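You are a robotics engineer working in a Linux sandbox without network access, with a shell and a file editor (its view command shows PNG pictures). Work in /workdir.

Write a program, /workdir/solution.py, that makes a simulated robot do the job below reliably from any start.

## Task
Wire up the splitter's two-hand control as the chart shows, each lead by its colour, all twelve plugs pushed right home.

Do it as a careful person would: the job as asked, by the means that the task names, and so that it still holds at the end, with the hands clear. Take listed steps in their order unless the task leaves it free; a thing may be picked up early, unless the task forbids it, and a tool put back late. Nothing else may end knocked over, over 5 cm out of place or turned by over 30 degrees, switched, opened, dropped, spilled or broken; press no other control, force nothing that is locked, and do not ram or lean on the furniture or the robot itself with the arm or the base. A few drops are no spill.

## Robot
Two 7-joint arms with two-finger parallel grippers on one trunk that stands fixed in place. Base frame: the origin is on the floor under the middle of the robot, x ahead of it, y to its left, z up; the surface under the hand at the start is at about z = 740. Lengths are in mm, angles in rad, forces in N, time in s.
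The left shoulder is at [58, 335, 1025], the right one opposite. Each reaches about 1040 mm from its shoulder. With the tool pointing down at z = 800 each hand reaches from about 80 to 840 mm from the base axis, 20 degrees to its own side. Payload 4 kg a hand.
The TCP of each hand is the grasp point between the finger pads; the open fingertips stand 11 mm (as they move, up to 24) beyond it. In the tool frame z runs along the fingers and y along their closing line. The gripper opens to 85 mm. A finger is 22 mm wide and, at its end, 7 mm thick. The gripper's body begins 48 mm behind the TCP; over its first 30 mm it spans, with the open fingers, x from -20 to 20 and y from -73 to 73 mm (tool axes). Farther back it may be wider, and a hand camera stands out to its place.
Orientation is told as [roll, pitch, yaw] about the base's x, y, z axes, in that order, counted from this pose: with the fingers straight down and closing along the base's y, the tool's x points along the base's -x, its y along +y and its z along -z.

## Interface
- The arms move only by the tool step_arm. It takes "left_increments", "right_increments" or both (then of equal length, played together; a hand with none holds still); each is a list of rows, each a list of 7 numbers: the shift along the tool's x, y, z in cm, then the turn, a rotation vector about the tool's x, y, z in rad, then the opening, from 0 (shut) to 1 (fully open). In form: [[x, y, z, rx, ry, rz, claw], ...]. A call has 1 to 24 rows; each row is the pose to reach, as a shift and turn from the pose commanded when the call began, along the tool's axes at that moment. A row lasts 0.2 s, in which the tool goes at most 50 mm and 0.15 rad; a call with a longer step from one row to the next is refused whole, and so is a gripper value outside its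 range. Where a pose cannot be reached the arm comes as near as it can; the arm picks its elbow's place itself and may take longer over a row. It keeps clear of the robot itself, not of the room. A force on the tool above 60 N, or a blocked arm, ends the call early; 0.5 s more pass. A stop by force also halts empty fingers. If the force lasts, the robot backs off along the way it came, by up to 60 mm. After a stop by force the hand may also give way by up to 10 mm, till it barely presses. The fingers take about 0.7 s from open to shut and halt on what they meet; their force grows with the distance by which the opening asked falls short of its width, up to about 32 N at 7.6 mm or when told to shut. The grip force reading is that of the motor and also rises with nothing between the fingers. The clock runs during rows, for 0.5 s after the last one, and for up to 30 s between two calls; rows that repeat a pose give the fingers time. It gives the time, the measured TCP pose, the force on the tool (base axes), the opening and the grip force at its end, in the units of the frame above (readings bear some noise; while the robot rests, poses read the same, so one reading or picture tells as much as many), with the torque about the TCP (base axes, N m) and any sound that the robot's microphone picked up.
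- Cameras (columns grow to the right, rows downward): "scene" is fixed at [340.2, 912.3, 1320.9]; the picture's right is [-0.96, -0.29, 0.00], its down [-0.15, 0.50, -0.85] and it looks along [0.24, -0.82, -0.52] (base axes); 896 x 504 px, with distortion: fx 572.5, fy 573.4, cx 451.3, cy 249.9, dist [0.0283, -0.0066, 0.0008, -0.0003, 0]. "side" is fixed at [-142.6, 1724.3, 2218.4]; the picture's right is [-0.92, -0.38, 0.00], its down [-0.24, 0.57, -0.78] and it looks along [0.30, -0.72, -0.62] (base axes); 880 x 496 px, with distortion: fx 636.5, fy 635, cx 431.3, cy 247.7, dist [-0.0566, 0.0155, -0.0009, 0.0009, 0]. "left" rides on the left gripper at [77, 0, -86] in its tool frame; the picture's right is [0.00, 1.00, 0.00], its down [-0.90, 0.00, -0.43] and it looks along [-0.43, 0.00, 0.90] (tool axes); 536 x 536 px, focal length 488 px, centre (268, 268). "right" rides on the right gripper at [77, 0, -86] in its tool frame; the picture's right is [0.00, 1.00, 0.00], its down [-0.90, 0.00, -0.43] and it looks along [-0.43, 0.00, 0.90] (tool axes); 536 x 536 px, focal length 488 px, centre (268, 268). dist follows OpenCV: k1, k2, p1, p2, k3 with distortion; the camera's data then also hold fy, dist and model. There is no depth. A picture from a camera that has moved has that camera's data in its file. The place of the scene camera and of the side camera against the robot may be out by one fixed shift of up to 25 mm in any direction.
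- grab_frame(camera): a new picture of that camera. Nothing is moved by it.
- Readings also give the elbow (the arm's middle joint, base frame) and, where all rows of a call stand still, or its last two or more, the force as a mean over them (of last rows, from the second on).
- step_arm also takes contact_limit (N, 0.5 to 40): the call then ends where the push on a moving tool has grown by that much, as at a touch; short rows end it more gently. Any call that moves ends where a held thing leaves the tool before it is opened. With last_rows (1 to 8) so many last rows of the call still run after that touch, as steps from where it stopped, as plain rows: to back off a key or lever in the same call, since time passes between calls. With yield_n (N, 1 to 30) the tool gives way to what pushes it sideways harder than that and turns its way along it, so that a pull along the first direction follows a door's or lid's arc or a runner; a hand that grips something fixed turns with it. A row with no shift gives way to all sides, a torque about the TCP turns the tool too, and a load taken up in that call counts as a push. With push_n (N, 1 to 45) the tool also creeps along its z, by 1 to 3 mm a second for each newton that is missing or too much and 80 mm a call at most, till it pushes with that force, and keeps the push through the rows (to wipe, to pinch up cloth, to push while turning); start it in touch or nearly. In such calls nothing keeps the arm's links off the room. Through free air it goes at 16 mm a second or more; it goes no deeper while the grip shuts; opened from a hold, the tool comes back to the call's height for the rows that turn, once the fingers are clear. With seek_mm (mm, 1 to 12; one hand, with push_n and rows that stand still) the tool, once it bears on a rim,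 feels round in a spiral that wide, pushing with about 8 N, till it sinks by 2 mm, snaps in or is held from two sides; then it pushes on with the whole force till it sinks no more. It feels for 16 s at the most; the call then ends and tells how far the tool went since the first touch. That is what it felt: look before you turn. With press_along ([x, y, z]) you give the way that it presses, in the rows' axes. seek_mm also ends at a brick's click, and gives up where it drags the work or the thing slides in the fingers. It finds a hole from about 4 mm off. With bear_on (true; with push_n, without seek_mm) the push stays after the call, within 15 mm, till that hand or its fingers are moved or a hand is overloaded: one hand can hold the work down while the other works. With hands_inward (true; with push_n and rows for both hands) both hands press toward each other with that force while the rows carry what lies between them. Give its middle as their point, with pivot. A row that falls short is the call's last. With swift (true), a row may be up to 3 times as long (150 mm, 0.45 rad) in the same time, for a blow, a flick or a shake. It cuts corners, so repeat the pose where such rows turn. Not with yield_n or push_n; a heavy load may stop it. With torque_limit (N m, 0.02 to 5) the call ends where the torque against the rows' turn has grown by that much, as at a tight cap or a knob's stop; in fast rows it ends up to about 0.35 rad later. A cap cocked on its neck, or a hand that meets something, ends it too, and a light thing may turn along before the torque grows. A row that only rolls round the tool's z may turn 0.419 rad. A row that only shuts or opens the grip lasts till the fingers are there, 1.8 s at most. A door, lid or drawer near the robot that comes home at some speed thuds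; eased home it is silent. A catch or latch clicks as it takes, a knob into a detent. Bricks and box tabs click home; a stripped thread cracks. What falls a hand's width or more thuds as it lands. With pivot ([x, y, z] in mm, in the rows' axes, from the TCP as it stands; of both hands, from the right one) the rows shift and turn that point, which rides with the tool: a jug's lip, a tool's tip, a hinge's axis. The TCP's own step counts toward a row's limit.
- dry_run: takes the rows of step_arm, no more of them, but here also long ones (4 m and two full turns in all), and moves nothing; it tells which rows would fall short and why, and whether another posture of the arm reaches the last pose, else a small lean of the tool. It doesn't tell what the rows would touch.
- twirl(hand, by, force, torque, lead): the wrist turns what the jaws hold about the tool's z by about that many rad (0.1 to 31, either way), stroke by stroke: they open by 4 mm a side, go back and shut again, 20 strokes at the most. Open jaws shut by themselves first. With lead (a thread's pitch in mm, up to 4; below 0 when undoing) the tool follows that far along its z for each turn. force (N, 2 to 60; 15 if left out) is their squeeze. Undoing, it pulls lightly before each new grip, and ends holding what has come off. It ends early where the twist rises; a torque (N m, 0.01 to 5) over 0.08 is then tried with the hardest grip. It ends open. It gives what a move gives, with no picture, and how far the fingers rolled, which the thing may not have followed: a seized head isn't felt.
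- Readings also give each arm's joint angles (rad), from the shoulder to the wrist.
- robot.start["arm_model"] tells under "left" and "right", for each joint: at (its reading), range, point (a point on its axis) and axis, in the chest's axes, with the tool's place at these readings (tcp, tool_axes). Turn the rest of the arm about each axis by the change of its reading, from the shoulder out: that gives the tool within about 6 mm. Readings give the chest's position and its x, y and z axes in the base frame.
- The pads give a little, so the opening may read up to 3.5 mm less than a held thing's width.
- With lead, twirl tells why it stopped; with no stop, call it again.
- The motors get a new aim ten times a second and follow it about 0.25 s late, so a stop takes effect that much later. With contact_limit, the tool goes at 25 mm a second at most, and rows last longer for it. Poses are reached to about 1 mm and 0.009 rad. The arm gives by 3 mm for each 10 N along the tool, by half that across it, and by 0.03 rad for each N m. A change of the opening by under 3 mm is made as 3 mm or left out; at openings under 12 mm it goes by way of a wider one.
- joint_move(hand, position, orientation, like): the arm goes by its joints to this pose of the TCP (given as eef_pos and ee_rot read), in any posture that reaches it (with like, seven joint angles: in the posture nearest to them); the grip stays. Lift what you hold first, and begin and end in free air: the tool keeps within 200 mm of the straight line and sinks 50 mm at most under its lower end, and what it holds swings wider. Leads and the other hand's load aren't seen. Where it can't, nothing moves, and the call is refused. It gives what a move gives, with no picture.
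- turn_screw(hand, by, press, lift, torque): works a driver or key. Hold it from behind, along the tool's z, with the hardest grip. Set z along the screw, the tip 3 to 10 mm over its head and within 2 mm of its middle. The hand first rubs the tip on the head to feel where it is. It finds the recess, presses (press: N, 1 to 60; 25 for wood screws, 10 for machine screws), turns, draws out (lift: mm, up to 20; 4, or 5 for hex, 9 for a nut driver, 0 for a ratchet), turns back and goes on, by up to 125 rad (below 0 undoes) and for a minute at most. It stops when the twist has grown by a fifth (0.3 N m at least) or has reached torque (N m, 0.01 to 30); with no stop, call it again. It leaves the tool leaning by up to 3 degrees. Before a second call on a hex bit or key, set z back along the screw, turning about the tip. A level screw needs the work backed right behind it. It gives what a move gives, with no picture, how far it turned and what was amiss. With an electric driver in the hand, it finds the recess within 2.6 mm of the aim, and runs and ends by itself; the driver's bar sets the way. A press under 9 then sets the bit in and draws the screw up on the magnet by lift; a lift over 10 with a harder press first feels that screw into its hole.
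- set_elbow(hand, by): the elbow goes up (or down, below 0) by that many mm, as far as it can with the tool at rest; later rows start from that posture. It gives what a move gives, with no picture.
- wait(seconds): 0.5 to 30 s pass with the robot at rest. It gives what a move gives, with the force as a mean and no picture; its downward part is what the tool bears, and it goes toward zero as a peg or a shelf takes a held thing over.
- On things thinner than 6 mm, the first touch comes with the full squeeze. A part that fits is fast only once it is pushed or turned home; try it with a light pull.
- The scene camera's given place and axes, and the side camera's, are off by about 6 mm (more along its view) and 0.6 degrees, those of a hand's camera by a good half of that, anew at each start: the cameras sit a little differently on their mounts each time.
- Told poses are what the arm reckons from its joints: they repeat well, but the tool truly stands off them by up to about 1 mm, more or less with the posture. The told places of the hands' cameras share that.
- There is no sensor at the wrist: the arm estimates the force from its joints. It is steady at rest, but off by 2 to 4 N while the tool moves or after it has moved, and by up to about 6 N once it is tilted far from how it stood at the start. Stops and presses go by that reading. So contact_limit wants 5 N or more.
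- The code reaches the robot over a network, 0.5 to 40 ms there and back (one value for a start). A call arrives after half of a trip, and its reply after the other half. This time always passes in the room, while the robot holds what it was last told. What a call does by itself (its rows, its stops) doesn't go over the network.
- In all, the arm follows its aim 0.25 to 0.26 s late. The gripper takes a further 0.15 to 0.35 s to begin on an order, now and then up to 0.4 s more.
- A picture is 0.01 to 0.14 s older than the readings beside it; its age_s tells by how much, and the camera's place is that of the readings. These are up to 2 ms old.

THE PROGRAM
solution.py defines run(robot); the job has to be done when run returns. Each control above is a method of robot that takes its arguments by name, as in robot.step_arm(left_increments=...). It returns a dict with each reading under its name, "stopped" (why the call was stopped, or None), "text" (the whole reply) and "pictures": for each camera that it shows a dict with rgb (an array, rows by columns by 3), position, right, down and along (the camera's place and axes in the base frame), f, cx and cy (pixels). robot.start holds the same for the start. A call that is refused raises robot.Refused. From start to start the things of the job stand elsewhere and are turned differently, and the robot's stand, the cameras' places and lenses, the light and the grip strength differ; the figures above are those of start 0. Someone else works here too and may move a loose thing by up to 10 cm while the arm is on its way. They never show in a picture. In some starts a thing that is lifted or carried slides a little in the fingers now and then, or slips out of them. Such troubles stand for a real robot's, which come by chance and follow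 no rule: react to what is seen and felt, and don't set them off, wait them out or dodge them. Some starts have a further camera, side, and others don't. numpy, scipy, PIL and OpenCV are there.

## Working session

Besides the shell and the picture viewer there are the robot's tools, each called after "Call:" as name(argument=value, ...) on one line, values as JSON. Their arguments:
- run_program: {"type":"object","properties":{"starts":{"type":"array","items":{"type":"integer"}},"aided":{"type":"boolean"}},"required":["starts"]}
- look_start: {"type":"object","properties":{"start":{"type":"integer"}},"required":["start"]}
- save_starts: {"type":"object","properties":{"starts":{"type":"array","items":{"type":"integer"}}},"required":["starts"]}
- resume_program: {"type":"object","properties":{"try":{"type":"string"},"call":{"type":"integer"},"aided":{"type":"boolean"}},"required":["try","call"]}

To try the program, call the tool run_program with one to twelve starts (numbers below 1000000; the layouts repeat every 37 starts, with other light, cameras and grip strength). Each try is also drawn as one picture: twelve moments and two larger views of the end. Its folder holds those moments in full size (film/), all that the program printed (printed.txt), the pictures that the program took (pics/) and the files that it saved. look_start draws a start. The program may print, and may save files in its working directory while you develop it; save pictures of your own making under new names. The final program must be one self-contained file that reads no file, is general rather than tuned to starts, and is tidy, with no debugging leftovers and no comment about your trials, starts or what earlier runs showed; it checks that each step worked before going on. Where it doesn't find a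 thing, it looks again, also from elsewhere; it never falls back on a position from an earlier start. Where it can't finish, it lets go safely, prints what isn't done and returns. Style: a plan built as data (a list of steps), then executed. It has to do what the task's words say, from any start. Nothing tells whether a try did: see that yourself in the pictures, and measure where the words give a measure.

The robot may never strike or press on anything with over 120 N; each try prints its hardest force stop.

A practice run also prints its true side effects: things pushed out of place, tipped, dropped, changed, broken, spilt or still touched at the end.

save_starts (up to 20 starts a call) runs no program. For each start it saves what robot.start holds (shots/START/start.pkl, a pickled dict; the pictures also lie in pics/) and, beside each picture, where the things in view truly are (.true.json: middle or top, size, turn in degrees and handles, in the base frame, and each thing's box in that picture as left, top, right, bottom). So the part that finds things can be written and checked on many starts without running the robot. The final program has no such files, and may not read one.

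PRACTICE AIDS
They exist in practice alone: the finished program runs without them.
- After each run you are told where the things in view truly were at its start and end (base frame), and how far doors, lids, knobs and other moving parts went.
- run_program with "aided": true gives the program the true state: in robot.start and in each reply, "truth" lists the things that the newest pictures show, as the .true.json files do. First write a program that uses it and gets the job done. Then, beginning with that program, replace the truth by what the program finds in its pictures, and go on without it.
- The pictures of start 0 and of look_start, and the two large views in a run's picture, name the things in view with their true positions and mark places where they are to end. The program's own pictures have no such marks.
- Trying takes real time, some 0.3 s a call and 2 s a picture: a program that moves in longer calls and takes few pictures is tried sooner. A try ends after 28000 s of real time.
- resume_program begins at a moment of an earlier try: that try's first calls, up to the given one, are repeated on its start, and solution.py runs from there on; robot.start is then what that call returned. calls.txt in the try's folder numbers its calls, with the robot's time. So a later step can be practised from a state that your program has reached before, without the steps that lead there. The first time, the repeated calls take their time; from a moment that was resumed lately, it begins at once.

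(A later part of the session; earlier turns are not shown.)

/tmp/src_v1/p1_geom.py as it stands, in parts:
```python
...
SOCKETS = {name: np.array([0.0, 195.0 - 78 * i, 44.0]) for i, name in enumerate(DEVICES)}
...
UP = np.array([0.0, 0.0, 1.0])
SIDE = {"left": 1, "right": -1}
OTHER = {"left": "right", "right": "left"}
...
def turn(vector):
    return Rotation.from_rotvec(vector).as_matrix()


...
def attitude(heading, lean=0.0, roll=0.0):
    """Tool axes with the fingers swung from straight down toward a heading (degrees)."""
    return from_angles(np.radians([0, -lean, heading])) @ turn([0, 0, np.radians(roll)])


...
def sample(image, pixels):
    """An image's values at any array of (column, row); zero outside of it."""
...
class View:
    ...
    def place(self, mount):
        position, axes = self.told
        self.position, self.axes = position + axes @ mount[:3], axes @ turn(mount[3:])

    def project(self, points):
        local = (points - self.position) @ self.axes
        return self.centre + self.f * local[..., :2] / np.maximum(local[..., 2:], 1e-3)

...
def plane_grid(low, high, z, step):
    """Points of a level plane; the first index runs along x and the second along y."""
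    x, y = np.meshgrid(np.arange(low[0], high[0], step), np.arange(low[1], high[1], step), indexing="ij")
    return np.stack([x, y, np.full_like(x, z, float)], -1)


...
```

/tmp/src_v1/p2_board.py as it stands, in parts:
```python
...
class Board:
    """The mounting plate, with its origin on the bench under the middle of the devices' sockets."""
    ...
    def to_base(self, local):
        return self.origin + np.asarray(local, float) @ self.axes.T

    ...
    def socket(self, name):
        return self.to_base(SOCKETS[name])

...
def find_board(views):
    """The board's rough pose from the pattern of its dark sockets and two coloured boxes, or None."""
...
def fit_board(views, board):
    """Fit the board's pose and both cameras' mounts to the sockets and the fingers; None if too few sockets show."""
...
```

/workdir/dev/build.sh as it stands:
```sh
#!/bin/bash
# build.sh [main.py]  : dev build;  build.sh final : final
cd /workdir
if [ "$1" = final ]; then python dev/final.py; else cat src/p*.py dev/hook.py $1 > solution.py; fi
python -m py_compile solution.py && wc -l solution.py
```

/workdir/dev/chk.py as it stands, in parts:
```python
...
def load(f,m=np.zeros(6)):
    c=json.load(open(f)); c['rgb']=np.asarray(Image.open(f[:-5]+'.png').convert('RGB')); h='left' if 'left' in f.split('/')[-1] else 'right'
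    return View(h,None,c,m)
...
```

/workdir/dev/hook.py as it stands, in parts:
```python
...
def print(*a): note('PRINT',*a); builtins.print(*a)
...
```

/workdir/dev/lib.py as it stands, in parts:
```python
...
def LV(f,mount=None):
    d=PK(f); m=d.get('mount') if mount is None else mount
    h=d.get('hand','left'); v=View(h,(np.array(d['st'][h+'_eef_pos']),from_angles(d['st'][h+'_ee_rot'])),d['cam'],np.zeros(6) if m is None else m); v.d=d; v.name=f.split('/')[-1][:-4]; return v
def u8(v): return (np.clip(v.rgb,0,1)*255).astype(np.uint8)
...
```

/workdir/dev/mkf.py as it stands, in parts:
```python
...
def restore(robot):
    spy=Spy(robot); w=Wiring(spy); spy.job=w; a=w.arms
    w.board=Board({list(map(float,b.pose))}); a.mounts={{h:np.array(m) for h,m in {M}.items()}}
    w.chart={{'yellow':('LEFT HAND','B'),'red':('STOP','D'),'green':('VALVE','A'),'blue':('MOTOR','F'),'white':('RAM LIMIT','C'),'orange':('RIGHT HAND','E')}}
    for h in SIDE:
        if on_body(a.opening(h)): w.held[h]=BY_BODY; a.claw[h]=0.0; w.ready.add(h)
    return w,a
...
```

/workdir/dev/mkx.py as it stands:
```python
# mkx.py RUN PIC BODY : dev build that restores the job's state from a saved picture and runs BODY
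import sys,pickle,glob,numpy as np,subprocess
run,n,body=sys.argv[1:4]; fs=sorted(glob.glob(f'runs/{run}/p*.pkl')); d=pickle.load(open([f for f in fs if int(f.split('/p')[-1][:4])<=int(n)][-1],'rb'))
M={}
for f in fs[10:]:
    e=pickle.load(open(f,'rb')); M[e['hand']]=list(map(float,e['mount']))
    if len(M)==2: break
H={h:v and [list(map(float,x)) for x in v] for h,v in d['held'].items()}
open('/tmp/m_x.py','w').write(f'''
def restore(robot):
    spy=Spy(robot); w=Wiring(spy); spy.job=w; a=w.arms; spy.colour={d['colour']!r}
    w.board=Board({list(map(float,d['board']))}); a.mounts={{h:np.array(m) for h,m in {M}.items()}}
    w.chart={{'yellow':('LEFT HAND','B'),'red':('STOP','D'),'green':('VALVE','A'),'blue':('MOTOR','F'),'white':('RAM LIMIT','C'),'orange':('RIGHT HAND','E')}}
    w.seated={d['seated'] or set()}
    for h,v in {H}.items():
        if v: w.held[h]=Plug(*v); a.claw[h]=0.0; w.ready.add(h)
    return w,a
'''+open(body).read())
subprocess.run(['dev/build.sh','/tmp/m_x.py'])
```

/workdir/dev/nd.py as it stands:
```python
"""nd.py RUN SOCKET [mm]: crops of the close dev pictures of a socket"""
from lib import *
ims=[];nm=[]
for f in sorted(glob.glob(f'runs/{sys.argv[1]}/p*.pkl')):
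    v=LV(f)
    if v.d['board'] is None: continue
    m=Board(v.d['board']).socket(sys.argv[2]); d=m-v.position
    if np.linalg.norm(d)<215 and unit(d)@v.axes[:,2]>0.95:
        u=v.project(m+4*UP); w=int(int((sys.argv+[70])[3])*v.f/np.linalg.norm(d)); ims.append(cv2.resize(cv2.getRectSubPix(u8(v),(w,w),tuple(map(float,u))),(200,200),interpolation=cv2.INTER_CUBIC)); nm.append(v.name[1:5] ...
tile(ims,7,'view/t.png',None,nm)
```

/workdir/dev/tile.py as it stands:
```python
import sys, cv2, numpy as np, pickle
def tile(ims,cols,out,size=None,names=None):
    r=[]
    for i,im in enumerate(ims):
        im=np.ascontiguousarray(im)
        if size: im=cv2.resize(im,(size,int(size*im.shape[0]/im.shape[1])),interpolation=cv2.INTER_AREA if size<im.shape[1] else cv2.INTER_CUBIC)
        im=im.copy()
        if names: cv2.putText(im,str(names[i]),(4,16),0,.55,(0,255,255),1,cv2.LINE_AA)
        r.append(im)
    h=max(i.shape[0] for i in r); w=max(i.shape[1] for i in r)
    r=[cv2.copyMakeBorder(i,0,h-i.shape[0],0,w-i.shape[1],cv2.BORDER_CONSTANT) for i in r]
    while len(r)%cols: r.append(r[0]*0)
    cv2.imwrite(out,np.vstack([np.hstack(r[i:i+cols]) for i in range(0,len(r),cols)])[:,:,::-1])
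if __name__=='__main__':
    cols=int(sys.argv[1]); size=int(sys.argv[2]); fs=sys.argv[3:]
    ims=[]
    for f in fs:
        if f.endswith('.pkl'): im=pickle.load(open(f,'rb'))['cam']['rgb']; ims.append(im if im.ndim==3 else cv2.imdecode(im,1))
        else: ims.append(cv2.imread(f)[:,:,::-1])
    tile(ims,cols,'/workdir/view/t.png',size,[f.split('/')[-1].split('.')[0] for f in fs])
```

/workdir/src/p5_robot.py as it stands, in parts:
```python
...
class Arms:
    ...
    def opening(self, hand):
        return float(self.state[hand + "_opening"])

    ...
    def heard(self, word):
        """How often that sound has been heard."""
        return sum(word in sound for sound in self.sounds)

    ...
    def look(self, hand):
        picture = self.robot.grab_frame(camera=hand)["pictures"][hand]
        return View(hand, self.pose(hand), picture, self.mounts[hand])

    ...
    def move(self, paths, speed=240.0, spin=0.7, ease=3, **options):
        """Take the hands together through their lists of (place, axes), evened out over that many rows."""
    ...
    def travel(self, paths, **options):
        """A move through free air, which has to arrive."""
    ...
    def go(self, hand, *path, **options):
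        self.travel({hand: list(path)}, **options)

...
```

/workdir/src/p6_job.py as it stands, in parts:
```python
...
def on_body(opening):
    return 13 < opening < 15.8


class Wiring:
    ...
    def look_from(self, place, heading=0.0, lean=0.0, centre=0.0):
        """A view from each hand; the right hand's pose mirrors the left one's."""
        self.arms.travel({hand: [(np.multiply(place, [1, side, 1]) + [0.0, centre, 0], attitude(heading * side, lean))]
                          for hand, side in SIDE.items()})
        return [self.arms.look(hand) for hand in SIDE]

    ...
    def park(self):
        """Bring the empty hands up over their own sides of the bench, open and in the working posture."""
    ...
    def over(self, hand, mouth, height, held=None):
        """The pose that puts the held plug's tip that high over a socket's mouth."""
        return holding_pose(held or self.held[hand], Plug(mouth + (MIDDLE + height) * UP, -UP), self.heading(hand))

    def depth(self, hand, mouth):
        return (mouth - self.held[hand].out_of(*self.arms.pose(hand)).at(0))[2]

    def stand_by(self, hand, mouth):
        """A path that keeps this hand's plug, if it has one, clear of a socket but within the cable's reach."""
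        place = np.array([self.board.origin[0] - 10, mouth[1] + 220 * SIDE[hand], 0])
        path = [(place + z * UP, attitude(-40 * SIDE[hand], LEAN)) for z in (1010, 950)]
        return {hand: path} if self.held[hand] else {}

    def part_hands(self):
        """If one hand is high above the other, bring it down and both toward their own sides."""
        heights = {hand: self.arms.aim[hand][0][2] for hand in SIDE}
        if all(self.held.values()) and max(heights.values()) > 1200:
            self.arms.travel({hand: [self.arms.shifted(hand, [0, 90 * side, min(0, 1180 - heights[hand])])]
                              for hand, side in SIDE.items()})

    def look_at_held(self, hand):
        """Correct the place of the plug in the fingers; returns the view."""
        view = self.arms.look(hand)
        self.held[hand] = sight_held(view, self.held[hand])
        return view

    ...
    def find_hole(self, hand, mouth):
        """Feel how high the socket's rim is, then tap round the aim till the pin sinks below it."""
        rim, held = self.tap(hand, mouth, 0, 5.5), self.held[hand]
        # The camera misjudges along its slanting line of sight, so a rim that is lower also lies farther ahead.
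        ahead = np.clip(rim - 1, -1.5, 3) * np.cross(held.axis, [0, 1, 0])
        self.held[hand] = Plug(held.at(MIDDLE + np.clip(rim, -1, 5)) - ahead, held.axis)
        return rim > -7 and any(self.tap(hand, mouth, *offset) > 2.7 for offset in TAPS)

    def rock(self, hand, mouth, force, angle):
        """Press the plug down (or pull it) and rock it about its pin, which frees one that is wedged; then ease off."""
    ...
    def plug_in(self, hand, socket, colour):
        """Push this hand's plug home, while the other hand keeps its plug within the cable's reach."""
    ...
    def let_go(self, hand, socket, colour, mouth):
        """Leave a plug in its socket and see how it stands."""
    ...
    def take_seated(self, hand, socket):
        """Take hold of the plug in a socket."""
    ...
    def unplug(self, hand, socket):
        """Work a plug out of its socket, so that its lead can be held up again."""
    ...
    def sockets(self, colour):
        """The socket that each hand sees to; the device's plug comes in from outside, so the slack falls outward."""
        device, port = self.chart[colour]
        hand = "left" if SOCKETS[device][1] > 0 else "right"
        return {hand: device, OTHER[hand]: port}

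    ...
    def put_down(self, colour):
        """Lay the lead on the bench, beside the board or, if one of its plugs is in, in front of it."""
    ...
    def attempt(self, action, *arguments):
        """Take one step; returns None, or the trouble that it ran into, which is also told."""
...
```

Call:
resume_program(try="047_start5003", call=252, aided=false)

```text
start 5003: the program ran to its end; ended at 486 s after 12 calls; force stops 0; side effects: hc green a is still touched; hc green b is still touched; picture: runs/052_start5003/film.png
truly, at the start (base frame, mm): green lead middle [576.0, 399.0, 744.0]; green plug middle [450.0, 418.0, 747.0], turned -90.0 degrees; green plug middle [450.0, 384.0, 747.0], turned -90.0 degrees; yellow lead middle [624.0, -337.0, 743.0]; yellow plug middle [498.0, -361.0, 747.0], turned -72.0 degrees; yellow plug middle [509.0, -393.0, 747.0], turned -72.0 degrees; white lead middle [601.0, 349.0, 744.0]; white plug middle [481.0, 334.0, 747.0], turned -73.0 degrees; white plug middle [478.0, 300.0, 747.0], turned -74.0 degrees; red lead middle [676.0, -200.0, 743.0]; red plug middle [549.0, -224.0, 747.0], turned -55.0 degrees; red plug middle [568.0, -252.0, 747.0], turned -55.0 degrees; orange lead middle [547.0, 557.0, 743.0]; orange plug middle [422.0, 531.0, 747.0], turned -71.0 degrees; orange plug middle [433.0, 499.0, 747.0], turned -71.0 degrees; blue lead middle [508.0, -310.0, 743.0]
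truly, at the end (base frame, mm): green lead middle [616.0, 282.0, 900.0]; green plug middle [534.0, 368.0, 934.0], turned 147.0 degrees; green plug middle [648.0, 154.0, 861.0], turned 5.0 degrees; yellow lead middle [624.0, -337.0, 743.0]; white lead middle [645.0, -39.0, 821.0]; white plug middle [649.0, 71.0, 812.0], turned -165.0 degrees; white plug middle [532.0, -67.0, 796.0], turned -23.0 degrees; red lead middle [649.0, 121.0, 823.0]; red plug middle [532.0, 167.0, 796.0], turned -156.0 degrees; red plug middle [649.0, 29.0, 812.0], turned -47.0 degrees; orange lead middle [547.0, 557.0, 743.0]; orange plug middle [422.0, 531.0, 747.0], turned -71.0 degrees; orange plug middle [433.0, 499.0, 747.0], turned -71.0 degrees; blue lead middle [508.0, -310.0, 743.0]; blue plug middle [381.0, -298.0, 747.0], turned -88.0 degrees; blue plug middle [382.0, -332.0, 747.0], turned -88.0 degrees
```

```bash
cd /workdir; R=$(ls -d runs/*_start5003 | tail -1); grep -v "pic" $R/log.txt | cut -c1-110; rm -f view/t.png; python dev/nd.py ${R#runs/} A 130 && echo ok
```

```text
#1  t=469/12 l [524,374,950] F[0,0,-2] op14.8 j[-1.2,1.3,-1.9,2.0,-1.8,-1.2,-0.1] e1131 | r [638,150,877] F[1,
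>> held [ 0.5   0.   -0.04] 1.13
#3  t=474/24 r [639,149,877] F[3,-1,2] op14.4 j[0.3,1.1,-1.1,1.3,-1.6,-1.0,-1.2] e1214  
>> held [-0.02 -0.   -0.02] 1.16
#5  t=479/39 r [638,149,878] F[2,-3,1] op14.4 j[0.3,1.1,-1.1,1.3,-1.6,-1.0,-1.2] e1216  
>> held [-0.01  0.   -0.03] 1.10
#7  t=485/54 r [638,148,888] F[2,0,0] op14.4 j[0.3,1.1,-1.1,1.3,-1.6,-1.0,-1.2] e1219  
#8  t=485/56 r [638,149,878] F[4,-2,0] op14.4 j[0.3,1.1,-1.1,1.3,-1.6,-1.0,-1.2] e1215  
>> held [-0.01 -0.   -0.04] 1.07
ok
```

View /workdir/view/t.png

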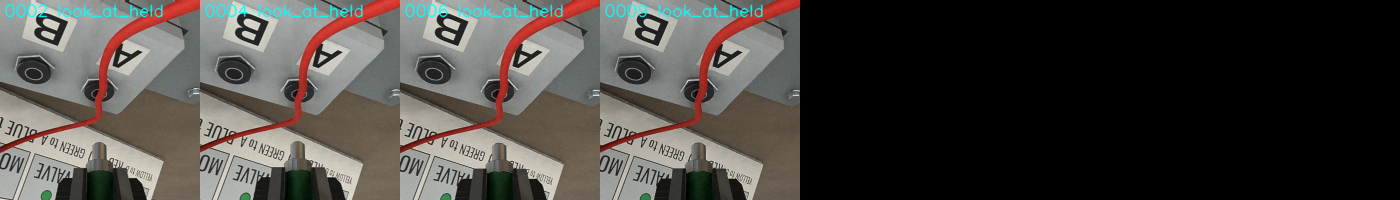

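```bash
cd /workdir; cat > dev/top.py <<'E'
"""top.py RUNDIRS: the wired board seen from above (last inspection views), rectified at z=800"""
from chk import *
def top(run):
    fs=sorted((f for f in glob.glob(run+'/pics/*.json') if not f.split('/')[-1].startswith('000')),key=lambda f:int(f.split('/')[-1].split('_')[0]))
    V=[load(f) for f in fs[:6]]; b,M=fit_board(V,find_board(V[:2])); out=[]
    for f in fs[-6:-4]:
        v=load(f); v.place(M[v.hand]); s=SIDE[v.hand]
        g=plane_grid(b.origin+[-50,-10 if s>0 else -250,0],b.origin+[190,250 if s>0 else 10,0],795,1.4)[::-1,::-1]
        out.append((sample(v.rgb,v.project(g))*255).astype(np.uint8))
    return np.hstack([o[:170,:185] for o in out])
if __name__=='__main__':
    with Pool(2) as p: R=p.map(top,sys.argv[1:])
    tile(R,4,'view/t.png',None,[r[-4:] for r in sys.argv[1:]])
E
rm -f view/t.png; python dev/top.py runs/047_start* runs/046_start40{03,09,11,16} && echo ok
```

```text
ok
```

View /workdir/view/t.png

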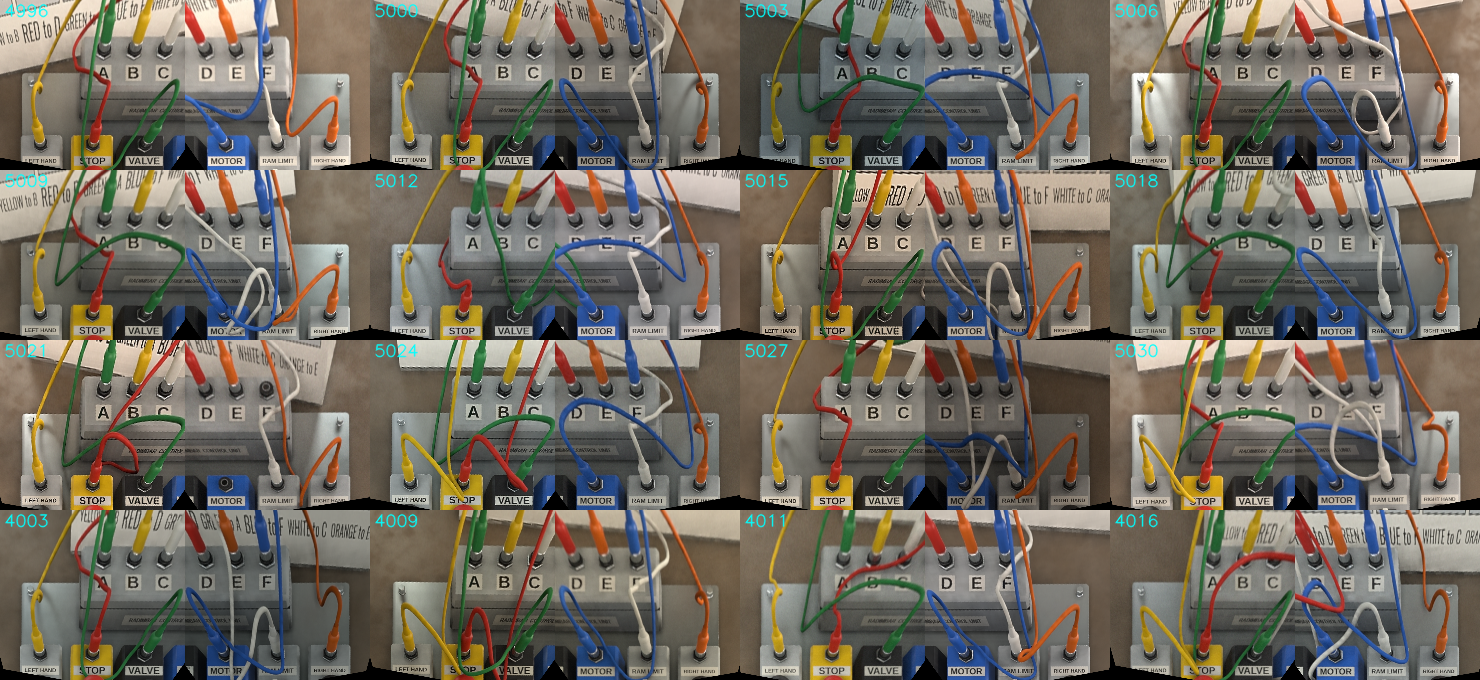

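```bash
cd /workdir; cat > /tmp/b2.py <<'E'
def run(robot):
    w,a=restore(robot); w.seated={'C','RAM LIMIT','D','STOP'}; a.robot.colour='green'
    hand='right'; mouth=w.board.socket('A'); w.part_hands()
    a.travel({hand: [w.over(hand, mouth, z) for z in (160, 35)], **w.stand_by(OTHER[hand], mouth)})
    w.look_at_held(hand); base=w.held[hand]
    for off,dip in (((0,-26,0),1),((0,45,0),1),((0,50,0),-18),((28,-20,0),1)):
        s=mouth+off; w.held[hand]=base
        a.move({hand:[w.over(hand,mouth,90),w.over(hand,s,90),w.over(hand,s,dip)]},speed=80,ease=1)
        if dip<0: a.move({hand:[w.over(hand,mouth+[0,36,0],dip),w.over(hand,mouth+[0,36,0],1)]},speed=40,ease=1)
        a.move({hand:[w.over(hand,mouth,1)]},speed=40,ease=1)
        a.look(hand)
        if w.find_hole(hand,mouth):
            w.rock(hand,mouth,22,3); a.look(hand)
            if a.heard('snap'): print('snap',off,dip); return
        a.move({hand:[w.over(hand,mouth,45)]},speed=40); w.look_at_held(hand); base=w.held[hand]
E
python dev/mkf.py 047_start5003 /tmp/b2.py >/dev/null
```

```text
(no output)
```

Call:
resume_program(try="047_start5003", call=252, aided=false)

```text
start 5003: the program ran to its end; ended at 481 s after 10 calls; force stops 0; side effects: hc green a is still touched; hc green b is still touched; hc red is still touched; picture: runs/053_start5003/film.png
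truly, at the start (base frame, mm): green lead middle [576.0, 399.0, 744.0]; green plug middle [450.0, 418.0, 747.0], turned -90.0 degrees; green plug middle [450.0, 384.0, 747.0], turned -90.0 degrees; yellow lead middle [624.0, -337.0, 743.0]; yellow plug middle [498.0, -361.0, 747.0], turned -72.0 degrees; yellow plug middle [509.0, -393.0, 747.0], turned -72.0 degrees; white lead middle [601.0, 349.0, 744.0]; white plug middle [481.0, 334.0, 747.0], turned -73.0 degrees; white plug middle [478.0, 300.0, 747.0], turned -74.0 degrees; red lead middle [676.0, -200.0, 743.0]; red plug middle [549.0, -224.0, 747.0], turned -55.0 degrees; red plug middle [568.0, -252.0, 747.0], turned -55.0 degrees; orange lead middle [547.0, 557.0, 743.0]; orange plug middle [422.0, 531.0, 747.0], turned -71.0 degrees; orange plug middle [433.0, 499.0, 747.0], turned -71.0 degrees; blue lead middle [508.0, -310.0, 743.0]
truly, at the end (base frame, mm): green lead middle [615.0, 286.0, 885.0]; green plug middle [533.0, 368.0, 934.0], turned 147.0 degrees; green plug middle [649.0, 155.0, 812.0], turned 5.0 degrees; yellow lead middle [624.0, -337.0, 743.0]; white lead middle [645.0, -39.0, 821.0]; white plug middle [649.0, 71.0, 812.0], turned -165.0 degrees; white plug middle [532.0, -67.0, 796.0], turned -23.0 degrees; red lead middle [648.0, 128.0, 826.0]; red plug middle [532.0, 167.0, 796.0], turned -156.0 degrees; red plug middle [649.0, 29.0, 812.0], turned -47.0 degrees; orange lead middle [547.0, 557.0, 743.0]; orange plug middle [422.0, 531.0, 747.0], turned -71.0 degrees; orange plug middle [433.0, 499.0, 747.0], turned -71.0 degrees; blue lead middle [508.0, -310.0, 743.0]; blue plug middle [381.0, -298.0, 747.0], turned -88.0 degrees; blue plug middle [382.0, -332.0, 747.0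], turned -88.0 degrees
snap (0, -26, 0) 1
```

```bash
cd /workdir; R=$(ls -d runs/*_start5003 | tail -1); grep ">>" $R/log.txt | tr '\n' ';'; rm -f view/t.png; python dev/nd.py ${R#runs/} A 90 && echo ok
```

```text
>> held [ 0.5  -0.   -0.05] 1.15;>> tap 0 5.5 2.5;>> tap 0 0.2 5.5;>> rock 22 3 12.1 snap;>> PRINT snap (0, -26, 0) 1;ok
```

View /workdir/view/t.png

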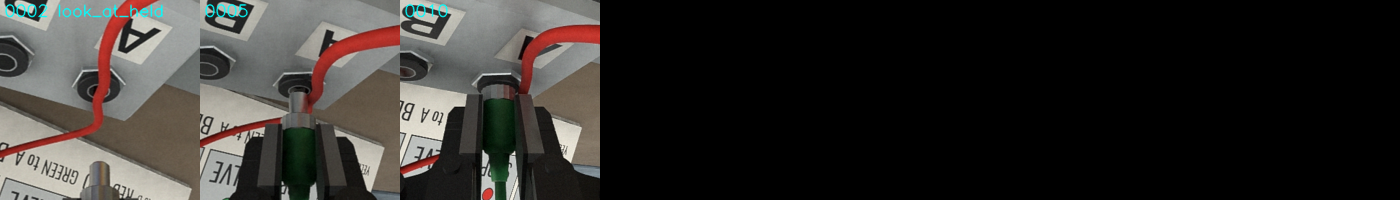

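```bash
cd /workdir; cat > dev/b3.py <<'E'
def trial(w,a,hand,socket):
    mouth=w.board.socket(socket); w.part_hands(); out=np.sign(SOCKETS[socket][1])
    a.travel({hand: [w.over(hand, mouth, z) for z in (160, 35)], **w.stand_by(OTHER[hand], mouth)})
    for dx,dy in ((0,0),(0,-26),(0,26),(0,-13),(0,13),(25,0),(-17,0),(0,-26),(0,-13),(0,0),(0,-35)):
        w.look_at_held(hand); s=mouth+[dx,dy*out,0]
        a.move({hand:[w.over(hand,mouth,70),w.over(hand,s,70),w.over(hand,s,2)]},speed=80,ease=1)
        a.move({hand:[w.over(hand,mouth,2)]},speed=40,ease=1)
        n=a.heard('snap'); found=w.find_hole(hand,mouth); k=0
        if found:
            for k,(f,g) in enumerate(((22,3),(24,6))):
                w.rock(hand,mouth,f,g)
                if a.heard('snap')>n: break
        print(dx,dy,'hole' if found else 'no hole','snap' if a.heard('snap')>n else 'none',k,round(w.depth(hand,mouth),1)); a.look(hand)
        if a.heard('snap')>n:
            p=a.heard('pop')
            for f in (18,26,34):
                w.rock(hand,mouth,-f,3)
                if a.heard('pop')>p or w.depth(hand,mouth)<5: break
        a.move({hand:[w.over(hand,mouth,45)]},speed=40)
        if not on_body(a.opening(hand)): print('lost'); return
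E
cat dev/b3.py > /tmp/b2.py; cat >> /tmp/b2.py <<'E'
def run(robot):
    w,a=restore(robot); a.robot.colour='green'; trial(w,a,'right','A')
E
python dev/mkf.py 047_start5003 /tmp/b2.py >/dev/null
```

```text
(no output)
```

Call:
resume_program(try="047_start5003", call=252, aided=false)

```text
start 5003: the program ran to its end; ended at 674 s after 124 calls; force stops 0; side effects: hc green a is still touched; hc green b is still touched; picture: runs/054_start5003/film.png
truly, at the start (base frame, mm): green lead middle [576.0, 399.0, 744.0]; green plug middle [450.0, 418.0, 747.0], turned -90.0 degrees; green plug middle [450.0, 384.0, 747.0], turned -90.0 degrees; yellow lead middle [624.0, -337.0, 743.0]; yellow plug middle [498.0, -361.0, 747.0], turned -72.0 degrees; yellow plug middle [509.0, -393.0, 747.0], turned -72.0 degrees; white lead middle [601.0, 349.0, 744.0]; white plug middle [481.0, 334.0, 747.0], turned -73.0 degrees; white plug middle [478.0, 300.0, 747.0], turned -74.0 degrees; red lead middle [676.0, -200.0, 743.0]; red plug middle [549.0, -224.0, 747.0], turned -55.0 degrees; red plug middle [568.0, -252.0, 747.0], turned -55.0 degrees; orange lead middle [547.0, 557.0, 743.0]; orange plug middle [422.0, 531.0, 747.0], turned -71.0 degrees; orange plug middle [433.0, 499.0, 747.0], turned -71.0 degrees; blue lead middle [508.0, -310.0, 743.0]
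truly, at the end (base frame, mm): green lead middle [617.0, 281.0, 904.0]; green plug middle [534.0, 368.0, 934.0], turned 146.0 degrees; green plug middle [649.0, 155.0, 869.0], turned 2.0 degrees; yellow lead middle [624.0, -337.0, 743.0]; white lead middle [645.0, -39.0, 821.0]; white plug middle [649.0, 71.0, 812.0], turned -165.0 degrees; white plug middle [532.0, -67.0, 796.0], turned -23.0 degrees; red lead middle [648.0, 122.0, 823.0]; red plug middle [532.0, 167.0, 796.0], turned -155.0 degrees; red plug middle [649.0, 29.0, 812.0], turned -46.0 degrees; orange lead middle [547.0, 557.0, 743.0]; orange plug middle [422.0, 531.0, 747.0], turned -71.0 degrees; orange plug middle [433.0, 499.0, 747.0], turned -71.0 degrees; blue lead middle [508.0, -310.0, 743.0]; blue plug middle [381.0, -298.0, 747.0], turned -88.0 degrees; blue plug middle [382.0, -332.0, 747.0], turned -88.0 degrees
0 0 hole none 1 9.5
0 -26 hole none 1 9.9
0 26 hole none 1 9.4
0 -13 hole none 1 9.7
0 13 hole none 1 9.7
25 0 hole none 1 9.5
-17 0 hole none 1 9.3
0 -26 hole none 1 9.1
0 -13 hole none 1 8.9
0 0 hole none 1 9.9
0 -35 hole none 1 8.6
```

```bash
cd /workdir; cat dev/b3.py > /tmp/b2.py; cat >> /tmp/b2.py <<'E'
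def run(robot):
    w,a=restore(robot); trial(w,a,'left','F')
E
python dev/mkx.py 046_start4027 357 /tmp/b2.py
```

```text
1426 solution.py
```

Call:
resume_program(try="046_start4027", call=354, aided=false)

```text
start 4027: the program ran to its end; ended at 882 s after 148 calls; force stops 0; side effects: hc blue a is still touched; hc blue b is still touched; hc blue is still touched; picture: runs/055_start4027/film.png
truly, at the start (base frame, mm): green lead middle [546.0, 350.0, 743.0]; green plug middle [420.0, 370.0, 747.0], turned -91.0 degrees; green plug middle [420.0, 336.0, 747.0], turned -91.0 degrees; yellow lead middle [641.0, -455.0, 743.0]; yellow plug middle [514.0, -469.0, 747.0], turned -76.0 degrees; yellow plug middle [522.0, -502.0, 747.0], turned -76.0 degrees; white lead middle [497.0, 257.0, 743.0]; white plug middle [381.0, 249.0, 747.0], turned -98.0 degrees; white plug middle [377.0, 215.0, 747.0], turned -98.0 degrees; red lead middle [559.0, -255.0, 744.0]; red plug middle [431.0, -240.0, 747.0], turned -81.0 degrees; red plug middle [436.0, -273.0, 747.0], turned -81.0 degrees; orange lead middle [616.0, 400.0, 743.0]; orange plug middle [508.0, 468.0, 747.0], turned -115.0 degrees; orange plug middle [494.0, 437.0, 747.0], turned -115.0 degrees; blue lead middle [579.0, -382.0, 743.0]
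truly, at the end (base frame, mm): green lead middle [611.0, 112.0, 805.0]; green plug middle [532.0, 39.0, 796.0], turned -165.0 degrees; green plug middle [649.0, 105.0, 812.0], turned -24.0 degrees; yellow lead middle [641.0, -455.0, 743.0]; yellow plug middle [514.0, -469.0, 747.0], turned -76.0 degrees; yellow plug middle [522.0, -502.0, 747.0], turned -76.0 degrees; white lead middle [637.0, -64.0, 822.0]; white plug middle [649.0, 21.0, 812.0], turned -103.0 degrees; white plug middle [532.0, -117.0, 796.0], turned -25.0 degrees; red lead middle [649.0, 77.0, 824.0]; red plug middle [532.0, 117.0, 796.0], turned -137.0 degrees; red plug middle [649.0, -21.0, 812.0], turned -50.0 degrees; orange lead middle [616.0, 400.0, 743.0]; orange plug middle [508.0, 468.0, 747.0], turned -115.0 degrees; orange plug middle [494.0, 437.0, 747.0], turned -115.0 degrees; blue lead middle [569.0, -217.0, 901.0]
0 0 hole none 1 4.6
0 -26 hole snap 1 11.5
0 26 hole none 1 10.4
0 -13 hole none 1 9.6
0 13 hole none 1 9.4
25 0 hole none 1 8.7
-17 0 hole none 1 9.1
0 -26 hole none 1 7.7
0 -13 hole none 1 8.0
0 0 hole none 1 4.0
0 -35 hole none 1 5.7
```

```bash
cd /workdir; cat > dev/b4.py <<'E'
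def trial(w,a,colour,other,socket,variants):
    w.put_down(colour); hand,device=next(iter(w.sockets(other).items())); mouth=w.board.socket(device); side=SIDE[hand]
    def see():
        w.park(); front,centre=w.board.origin[:2]
        for v in w.look_from([front-60,140,965],-10,35,centre): pass
    a.robot.colour=other; see()
    for path in variants:
        w.unplug(hand,device)
        a.go(hand,*[(mouth+[x,y*side,z],attitude(h*side,l)) for x,y,z,h,l in path],speed=120)
        w.plug_in(hand,device,other); see()
V=[[(-120,0,150,-25,36),(-120,0,110,-25,70),(-30,0,130,-25,70)],
   [(-110,-110,130,-25,45),(-40,-60,130,-25,45)],
   [(-60,60,170,-25,36),(-140,-20,110,-25,36),(-60,-20,90,-25,50)],
   []]
V=[v or [(0,0,170,-25,36)] for v in V]
E
cat dev/b4.py > /tmp/b2.py; cat >> /tmp/b2.py <<'E'
def run(robot):
    w,a=restore(robot); w.seated={'C','RAM LIMIT','D','STOP'}; trial(w,a,'green','red','A',V)
E
python dev/mkf.py 047_start5003 /tmp/b2.py >/dev/null
cat > dev/ends.py <<'E'
"""ends.py RUN SOCKET: the look_from views of the hand on that side, cropped round the board's half"""
from lib import *
ims=[];nm=[]
for run,s in zip(sys.argv[1::2],sys.argv[2::2]):
  for f in sorted(glob.glob(f'runs/{run}/p*.pkl')):
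    if ('left' in f)!=(SOCKETS[s][1]>0): continue
    v=LV(f)
    if 'see/look_from' in v.d['tag']:
        m=Board(v.d['board']).to_base([70,70*np.sign(SOCKETS[s][1]),70]); w=int(230*v.f/np.linalg.norm(m-v.position))
        ims.append(cv2.resize(cv2.getRectSubPix(u8(v),(w,w),tuple(map(float,v.project(m)))),(270,270))[::-1,::-1]); nm.append(v.name)
tile(ims,5,'view/t.png',None,nm)
E
```

```text
(no output)
```

Call:
resume_program(try="047_start5003", call=252, aided=false)

```text
start 5003: the program crashed; ended at 535 s after 31 calls; force stops 0; side effects: hc red a is still touched; picture: runs/056_start5003/film.png
truly, at the start (base frame, mm): green lead middle [576.0, 399.0, 744.0]; green plug middle [450.0, 418.0, 747.0], turned -90.0 degrees; green plug middle [450.0, 384.0, 747.0], turned -90.0 degrees; yellow lead middle [624.0, -337.0, 743.0]; yellow plug middle [498.0, -361.0, 747.0], turned -72.0 degrees; yellow plug middle [509.0, -393.0, 747.0], turned -72.0 degrees; white lead middle [601.0, 349.0, 744.0]; white plug middle [481.0, 334.0, 747.0], turned -73.0 degrees; white plug middle [478.0, 300.0, 747.0], turned -74.0 degrees; red lead middle [676.0, -200.0, 743.0]; red plug middle [549.0, -224.0, 747.0], turned -55.0 degrees; red plug middle [568.0, -252.0, 747.0], turned -55.0 degrees; orange lead middle [547.0, 557.0, 743.0]; orange plug middle [422.0, 531.0, 747.0], turned -71.0 degrees; orange plug middle [433.0, 499.0, 747.0], turned -71.0 degrees; blue lead middle [508.0, -310.0, 743.0]
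truly, at the end (base frame, mm): green lead middle [568.0, -317.0, 749.0]; green plug middle [714.0, -266.0, 747.0], turned 70.0 degrees; green plug middle [464.0, -291.0, 751.0], turned -3.0 degrees; yellow lead middle [624.0, -340.0, 743.0]; yellow plug middle [501.0, -367.0, 747.0], turned -75.0 degrees; yellow plug middle [509.0, -393.0, 747.0], turned -72.0 degrees; white lead middle [645.0, -39.0, 821.0]; white plug middle [649.0, 71.0, 812.0], turned -165.0 degrees; white plug middle [532.0, -67.0, 796.0], turned -23.0 degrees; red lead middle [567.0, 127.0, 905.0]; red plug middle [431.0, 161.0, 914.0], turned -156.0 degrees; red plug middle [649.0, 29.0, 812.0], turned -47.0 degrees; orange lead middle [547.0, 557.0, 743.0]; orange plug middle [422.0, 531.0, 747.0], turned -71.0 degrees; orange plug middle [433.0, 499.0, 747.0], turned -71.0 degrees; blue lead middle [508.0, -311.0, 743.0]
Traceback (most recent call last):
  File "solution.py", line 1420, in run
    w,a=restore(robot); w.seated={'C','RAM LIMIT','D','STOP'}; trial(w,a,'green','red','A',V)
                                                               ~~~~~^^^^^^^^^^^^^^^^^^^^^^^^^
  File "solution.py", line 1412, in trial
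    a.go(hand,*[(mouth+[x,y*side,z],attitude(h*side,l)) for x,y,z,h,l in path],speed=120)
    ~~~~^^^^^^^^^^^^^^^^^^^^^^^^^^^^^^^^^^^^^^^^^^^^^^^^^^^^^^^^^^^^^^^^^^^^^^^^^^^^^^^^^
  File "solution.py", line 710, in go
    self.travel({hand: list(path)}, **options)
    ~~~~~~~~~~~^^^^^^^^^^^^^^^^^^^^^^^^^^^^^^^
  File "solution.py", line 707, in travel
    raise Trouble(f"the {short[0]} hand fell short of its aim")
<run_path>.Trouble: the left hand fell short of its aim
```

```bash
cd /workdir; R=$(ls -d runs/*_start5003 | tail -1); echo $R; grep -c . $R/log.txt; rm -f view/t.png; python dev/ends.py ${R#runs/} A && echo ok
```

```text
runs/056_start5003
33
ok
```

```bash
cd /workdir; python - <<'E'
s=open('dev/b4.py').read()
s=s.replace("a.go(hand,*[(mouth+[x,y*side,z],attitude(h*side,l)) for x,y,z,h,l in path],speed=120)","w.attempt(lambda:a.go(hand,*[(mouth+[x,y*side,z],attitude(h*side,l)) for x,y,z,h,l in path],speed=120))")
s=s[:s.index('V=[[')]+'''V=[[(0,0,170,-25,36)],
   [(-120,-60,150,-25,30),(-120,-100,100,-25,30),(-30,-70,110,-25,36)],
   [(0,0,170,-25,36)],
   [(-150,0,130,-25,25),(-60,0,110,-25,45)],
   [(0,90,170,-25,36),(40,90,110,-25,36)],
   [(-120,-60,150,-25,30),(-120,-100,100,-25,30),(-30,-70,110,-25,36)]]
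'''
open('dev/b4.py','w').write(s)
E
cat dev/b4.py > /tmp/b2.py; cat >> /tmp/b2.py <<'E'
def run(robot):
    w,a=restore(robot); w.seated={'C','RAM LIMIT','D','STOP'}; trial(w,a,'green','red','A',V)
E
python dev/mkf.py 047_start5003 /tmp/b2.py >/dev/null
```

```text
(no output)
```

Call:
resume_program(try="047_start5003", call=252, aided=false)

```text
start 5003: the program ran to its end; ended at 847 s after 199 calls; force stops 0; side effects: none; picture: runs/057_start5003/film.png
truly, at the start (base frame, mm): green lead middle [576.0, 399.0, 744.0]; green plug middle [450.0, 418.0, 747.0], turned -90.0 degrees; green plug middle [450.0, 384.0, 747.0], turned -90.0 degrees; yellow lead middle [624.0, -337.0, 743.0]; yellow plug middle [498.0, -361.0, 747.0], turned -72.0 degrees; yellow plug middle [509.0, -393.0, 747.0], turned -72.0 degrees; white lead middle [601.0, 349.0, 744.0]; white plug middle [481.0, 334.0, 747.0], turned -73.0 degrees; white plug middle [478.0, 300.0, 747.0], turned -74.0 degrees; red lead middle [676.0, -200.0, 743.0]; red plug middle [549.0, -224.0, 747.0], turned -55.0 degrees; red plug middle [568.0, -252.0, 747.0], turned -55.0 degrees; orange lead middle [547.0, 557.0, 743.0]; orange plug middle [422.0, 531.0, 747.0], turned -71.0 degrees; orange plug middle [433.0, 499.0, 747.0], turned -71.0 degrees; blue lead middle [508.0, -310.0, 743.0]
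truly, at the end (base frame, mm): green lead middle [528.0, -299.0, 749.0]; green plug middle [692.0, -297.0, 750.0], turned 56.0 degrees; green plug middle [424.0, -254.0, 747.0], turned -2.0 degrees; yellow lead middle [626.0, -341.0, 743.0]; yellow plug middle [507.0, -382.0, 747.0], turned -66.0 degrees; yellow plug middle [511.0, -397.0, 747.0], turned -68.0 degrees; white lead middle [645.0, -39.0, 821.0]; white plug middle [649.0, 71.0, 812.0], turned -165.0 degrees; white plug middle [532.0, -67.0, 796.0], turned -23.0 degrees; red lead middle [647.0, 122.0, 824.0]; red plug middle [532.0, 167.0, 796.0], turned -158.0 degrees; red plug middle [649.0, 29.0, 812.0], turned -46.0 degrees; orange lead middle [547.0, 557.0, 743.0]; orange plug middle [422.0, 531.0, 747.0], turned -71.0 degrees; orange plug middle [433.0, 499.0, 747.0], turned -71.0 degrees; blue lead middle [508.0, -310.0, 743.0]
```

```bash
cd /workdir; R=$(ls -d runs/*_start5003 | tail -1); echo $R; grep -c . $R/log.txt; rm -f view/t.png; python dev/ends.py ${R#runs/} A && echo ok
```

```text
runs/057_start5003
247
ok
```

View /workdir/view/t.png

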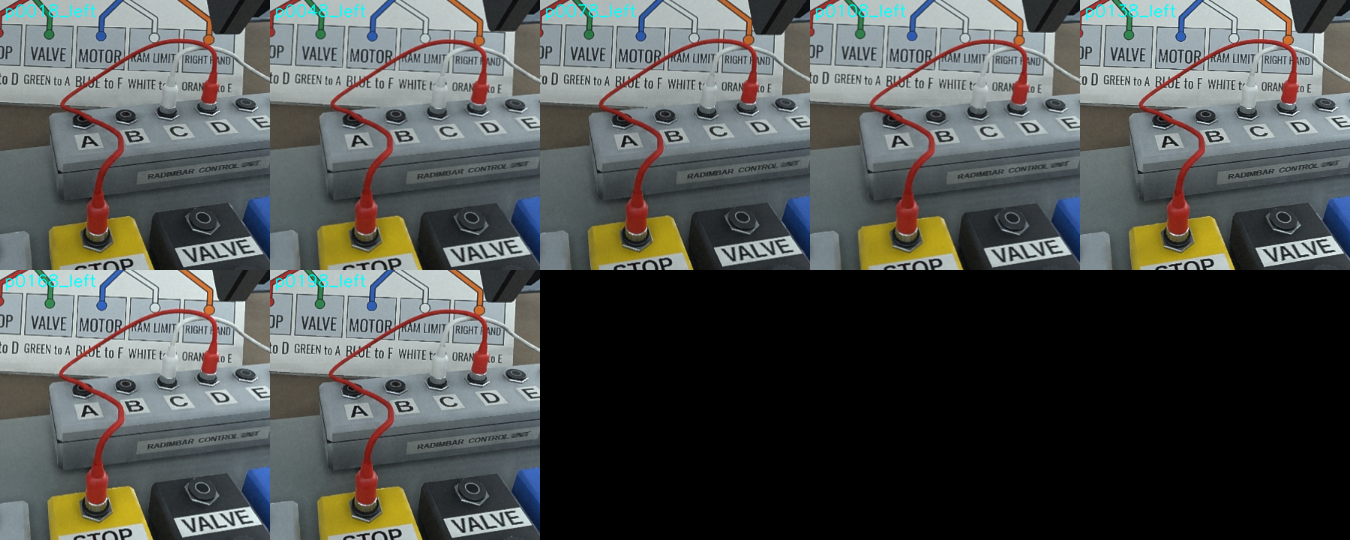

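```bash
cd /workdir; cat > dev/b5.py <<'E'
def trial(w,a,colour,other,socket,turns):
    w.put_down(colour); hand,device=next(iter(w.sockets(other).items())); mouth=w.board.socket(device); side=SIDE[hand]
    def see():
        w.park(); front,centre=w.board.origin[:2]
        for v in w.look_from([front-60,140,965],-10,35,centre): pass
    a.robot.colour=other; see()
    for by in turns:
        w.take_seated(hand,device)
        place,axes=a.aim[hand]
        path=[(mouth+R@(place-mouth),R@axes) for R in (turn(np.radians(by*side*k/5)*UP) for k in range(1,6))]
        w.attempt(lambda:a.go(hand,*path,spin=0.4))
        w.let_go(hand,device,other,mouth); see()
E
cat dev/b5.py > /tmp/b2.py; cat >> /tmp/b2.py <<'E'
def run(robot):
    w,a=restore(robot); w.seated={'C','RAM LIMIT','D','STOP'}; trial(w,a,'green','red','A',(-55,-55,-55,-55))
E
python dev/mkf.py 047_start5003 /tmp/b2.py >/dev/null
```

```text
(no output)
```

Call:
resume_program(try="047_start5003", call=252, aided=false)

```text
start 5003: the program ran to its end; ended at 679 s after 87 calls; force stops 0; side effects: none; picture: runs/058_start5003/film.png
truly, at the start (base frame, mm): green lead middle [576.0, 399.0, 744.0]; green plug middle [450.0, 418.0, 747.0], turned -90.0 degrees; green plug middle [450.0, 384.0, 747.0], turned -90.0 degrees; yellow lead middle [624.0, -337.0, 743.0]; yellow plug middle [498.0, -361.0, 747.0], turned -72.0 degrees; yellow plug middle [509.0, -393.0, 747.0], turned -72.0 degrees; white lead middle [601.0, 349.0, 744.0]; white plug middle [481.0, 334.0, 747.0], turned -73.0 degrees; white plug middle [478.0, 300.0, 747.0], turned -74.0 degrees; red lead middle [676.0, -200.0, 743.0]; red plug middle [549.0, -224.0, 747.0], turned -55.0 degrees; red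 plug middle [568.0, -252.0, 747.0], turned -55.0 degrees; orange lead middle [547.0, 557.0, 743.0]; orange plug middle [422.0, 531.0, 747.0], turned -71.0 degrees; orange plug middle [433.0, 499.0, 747.0], turned -71.0 degrees; blue lead middle [508.0, -310.0, 743.0]
truly, at the end (base frame, mm): green lead middle [577.0, -305.0, 750.0]; green plug middle [734.0, -262.0, 747.0], turned 67.0 degrees; green plug middle [463.0, -285.0, 750.0], turned 9.0 degrees; yellow lead middle [624.0, -339.0, 743.0]; yellow plug middle [499.0, -364.0, 747.0], turned -76.0 degrees; yellow plug middle [509.0, -393.0, 747.0], turned -72.0 degrees; white lead middle [645.0, -39.0, 821.0]; white plug middle [649.0, 71.0, 812.0], turned -165.0 degrees; white plug middle [532.0, -67.0, 796.0], turned -23.0 degrees; red lead middle [620.0, 133.0, 837.0]; red plug middle [532.0, 167.0, 796.0], turned -15.0 degrees; red plug middle [649.0, 29.0, 812.0], turned -47.0 degrees; orange lead middle [547.0, 557.0, 743.0]; orange plug middle [422.0, 531.0, 747.0], turned -71.0 degrees; orange plug middle [433.0, 499.0, 747.0], turned -71.0 degrees; blue lead middle [508.0, -310.0, 743.0]
```

```bash
cd /workdir; R=$(ls -d runs/*_start5003 | tail -1); echo $R; grep "trial t=\|<lambda> t=\|standing" $R/log.txt | cut -c1-140; rm -f view/t.png; python dev/ends.py ${R#runs/} A && echo ok
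```

```text
runs/058_start5003
#25 trial/<lambda> t=525/103 l [530,178,813] F[1,0,-2] op14.8 j[-0.3,0.8,-0.3,1.9,-0.8,0.6,-1.0] e1328  
>> standing STOP [1.92 1.25]
#42 trial/<lambda> t=568/144 l [530,178,812] F[3,-2,-1] op14.8 j[-0.3,0.8,-0.3,1.9,-0.8,0.6,-1.0] e1329  
>> standing STOP [1.92 1.5 ]
#59 trial/<lambda> t=610/189 l [530,179,812] F[2,3,-1] op14.8 j[-0.3,0.8,-0.3,1.9,-0.8,0.6,-1.0] e1329  
>> standing STOP [1.83 1.  ]
#76 trial/<lambda> t=653/239 l [530,178,812] F[1,-5,0] op14.4 j[-0.3,0.8,-0.3,1.9,-0.8,0.6,-1.0] e1327  
>> standing STOP [1.62 1.5 ]
ok
```

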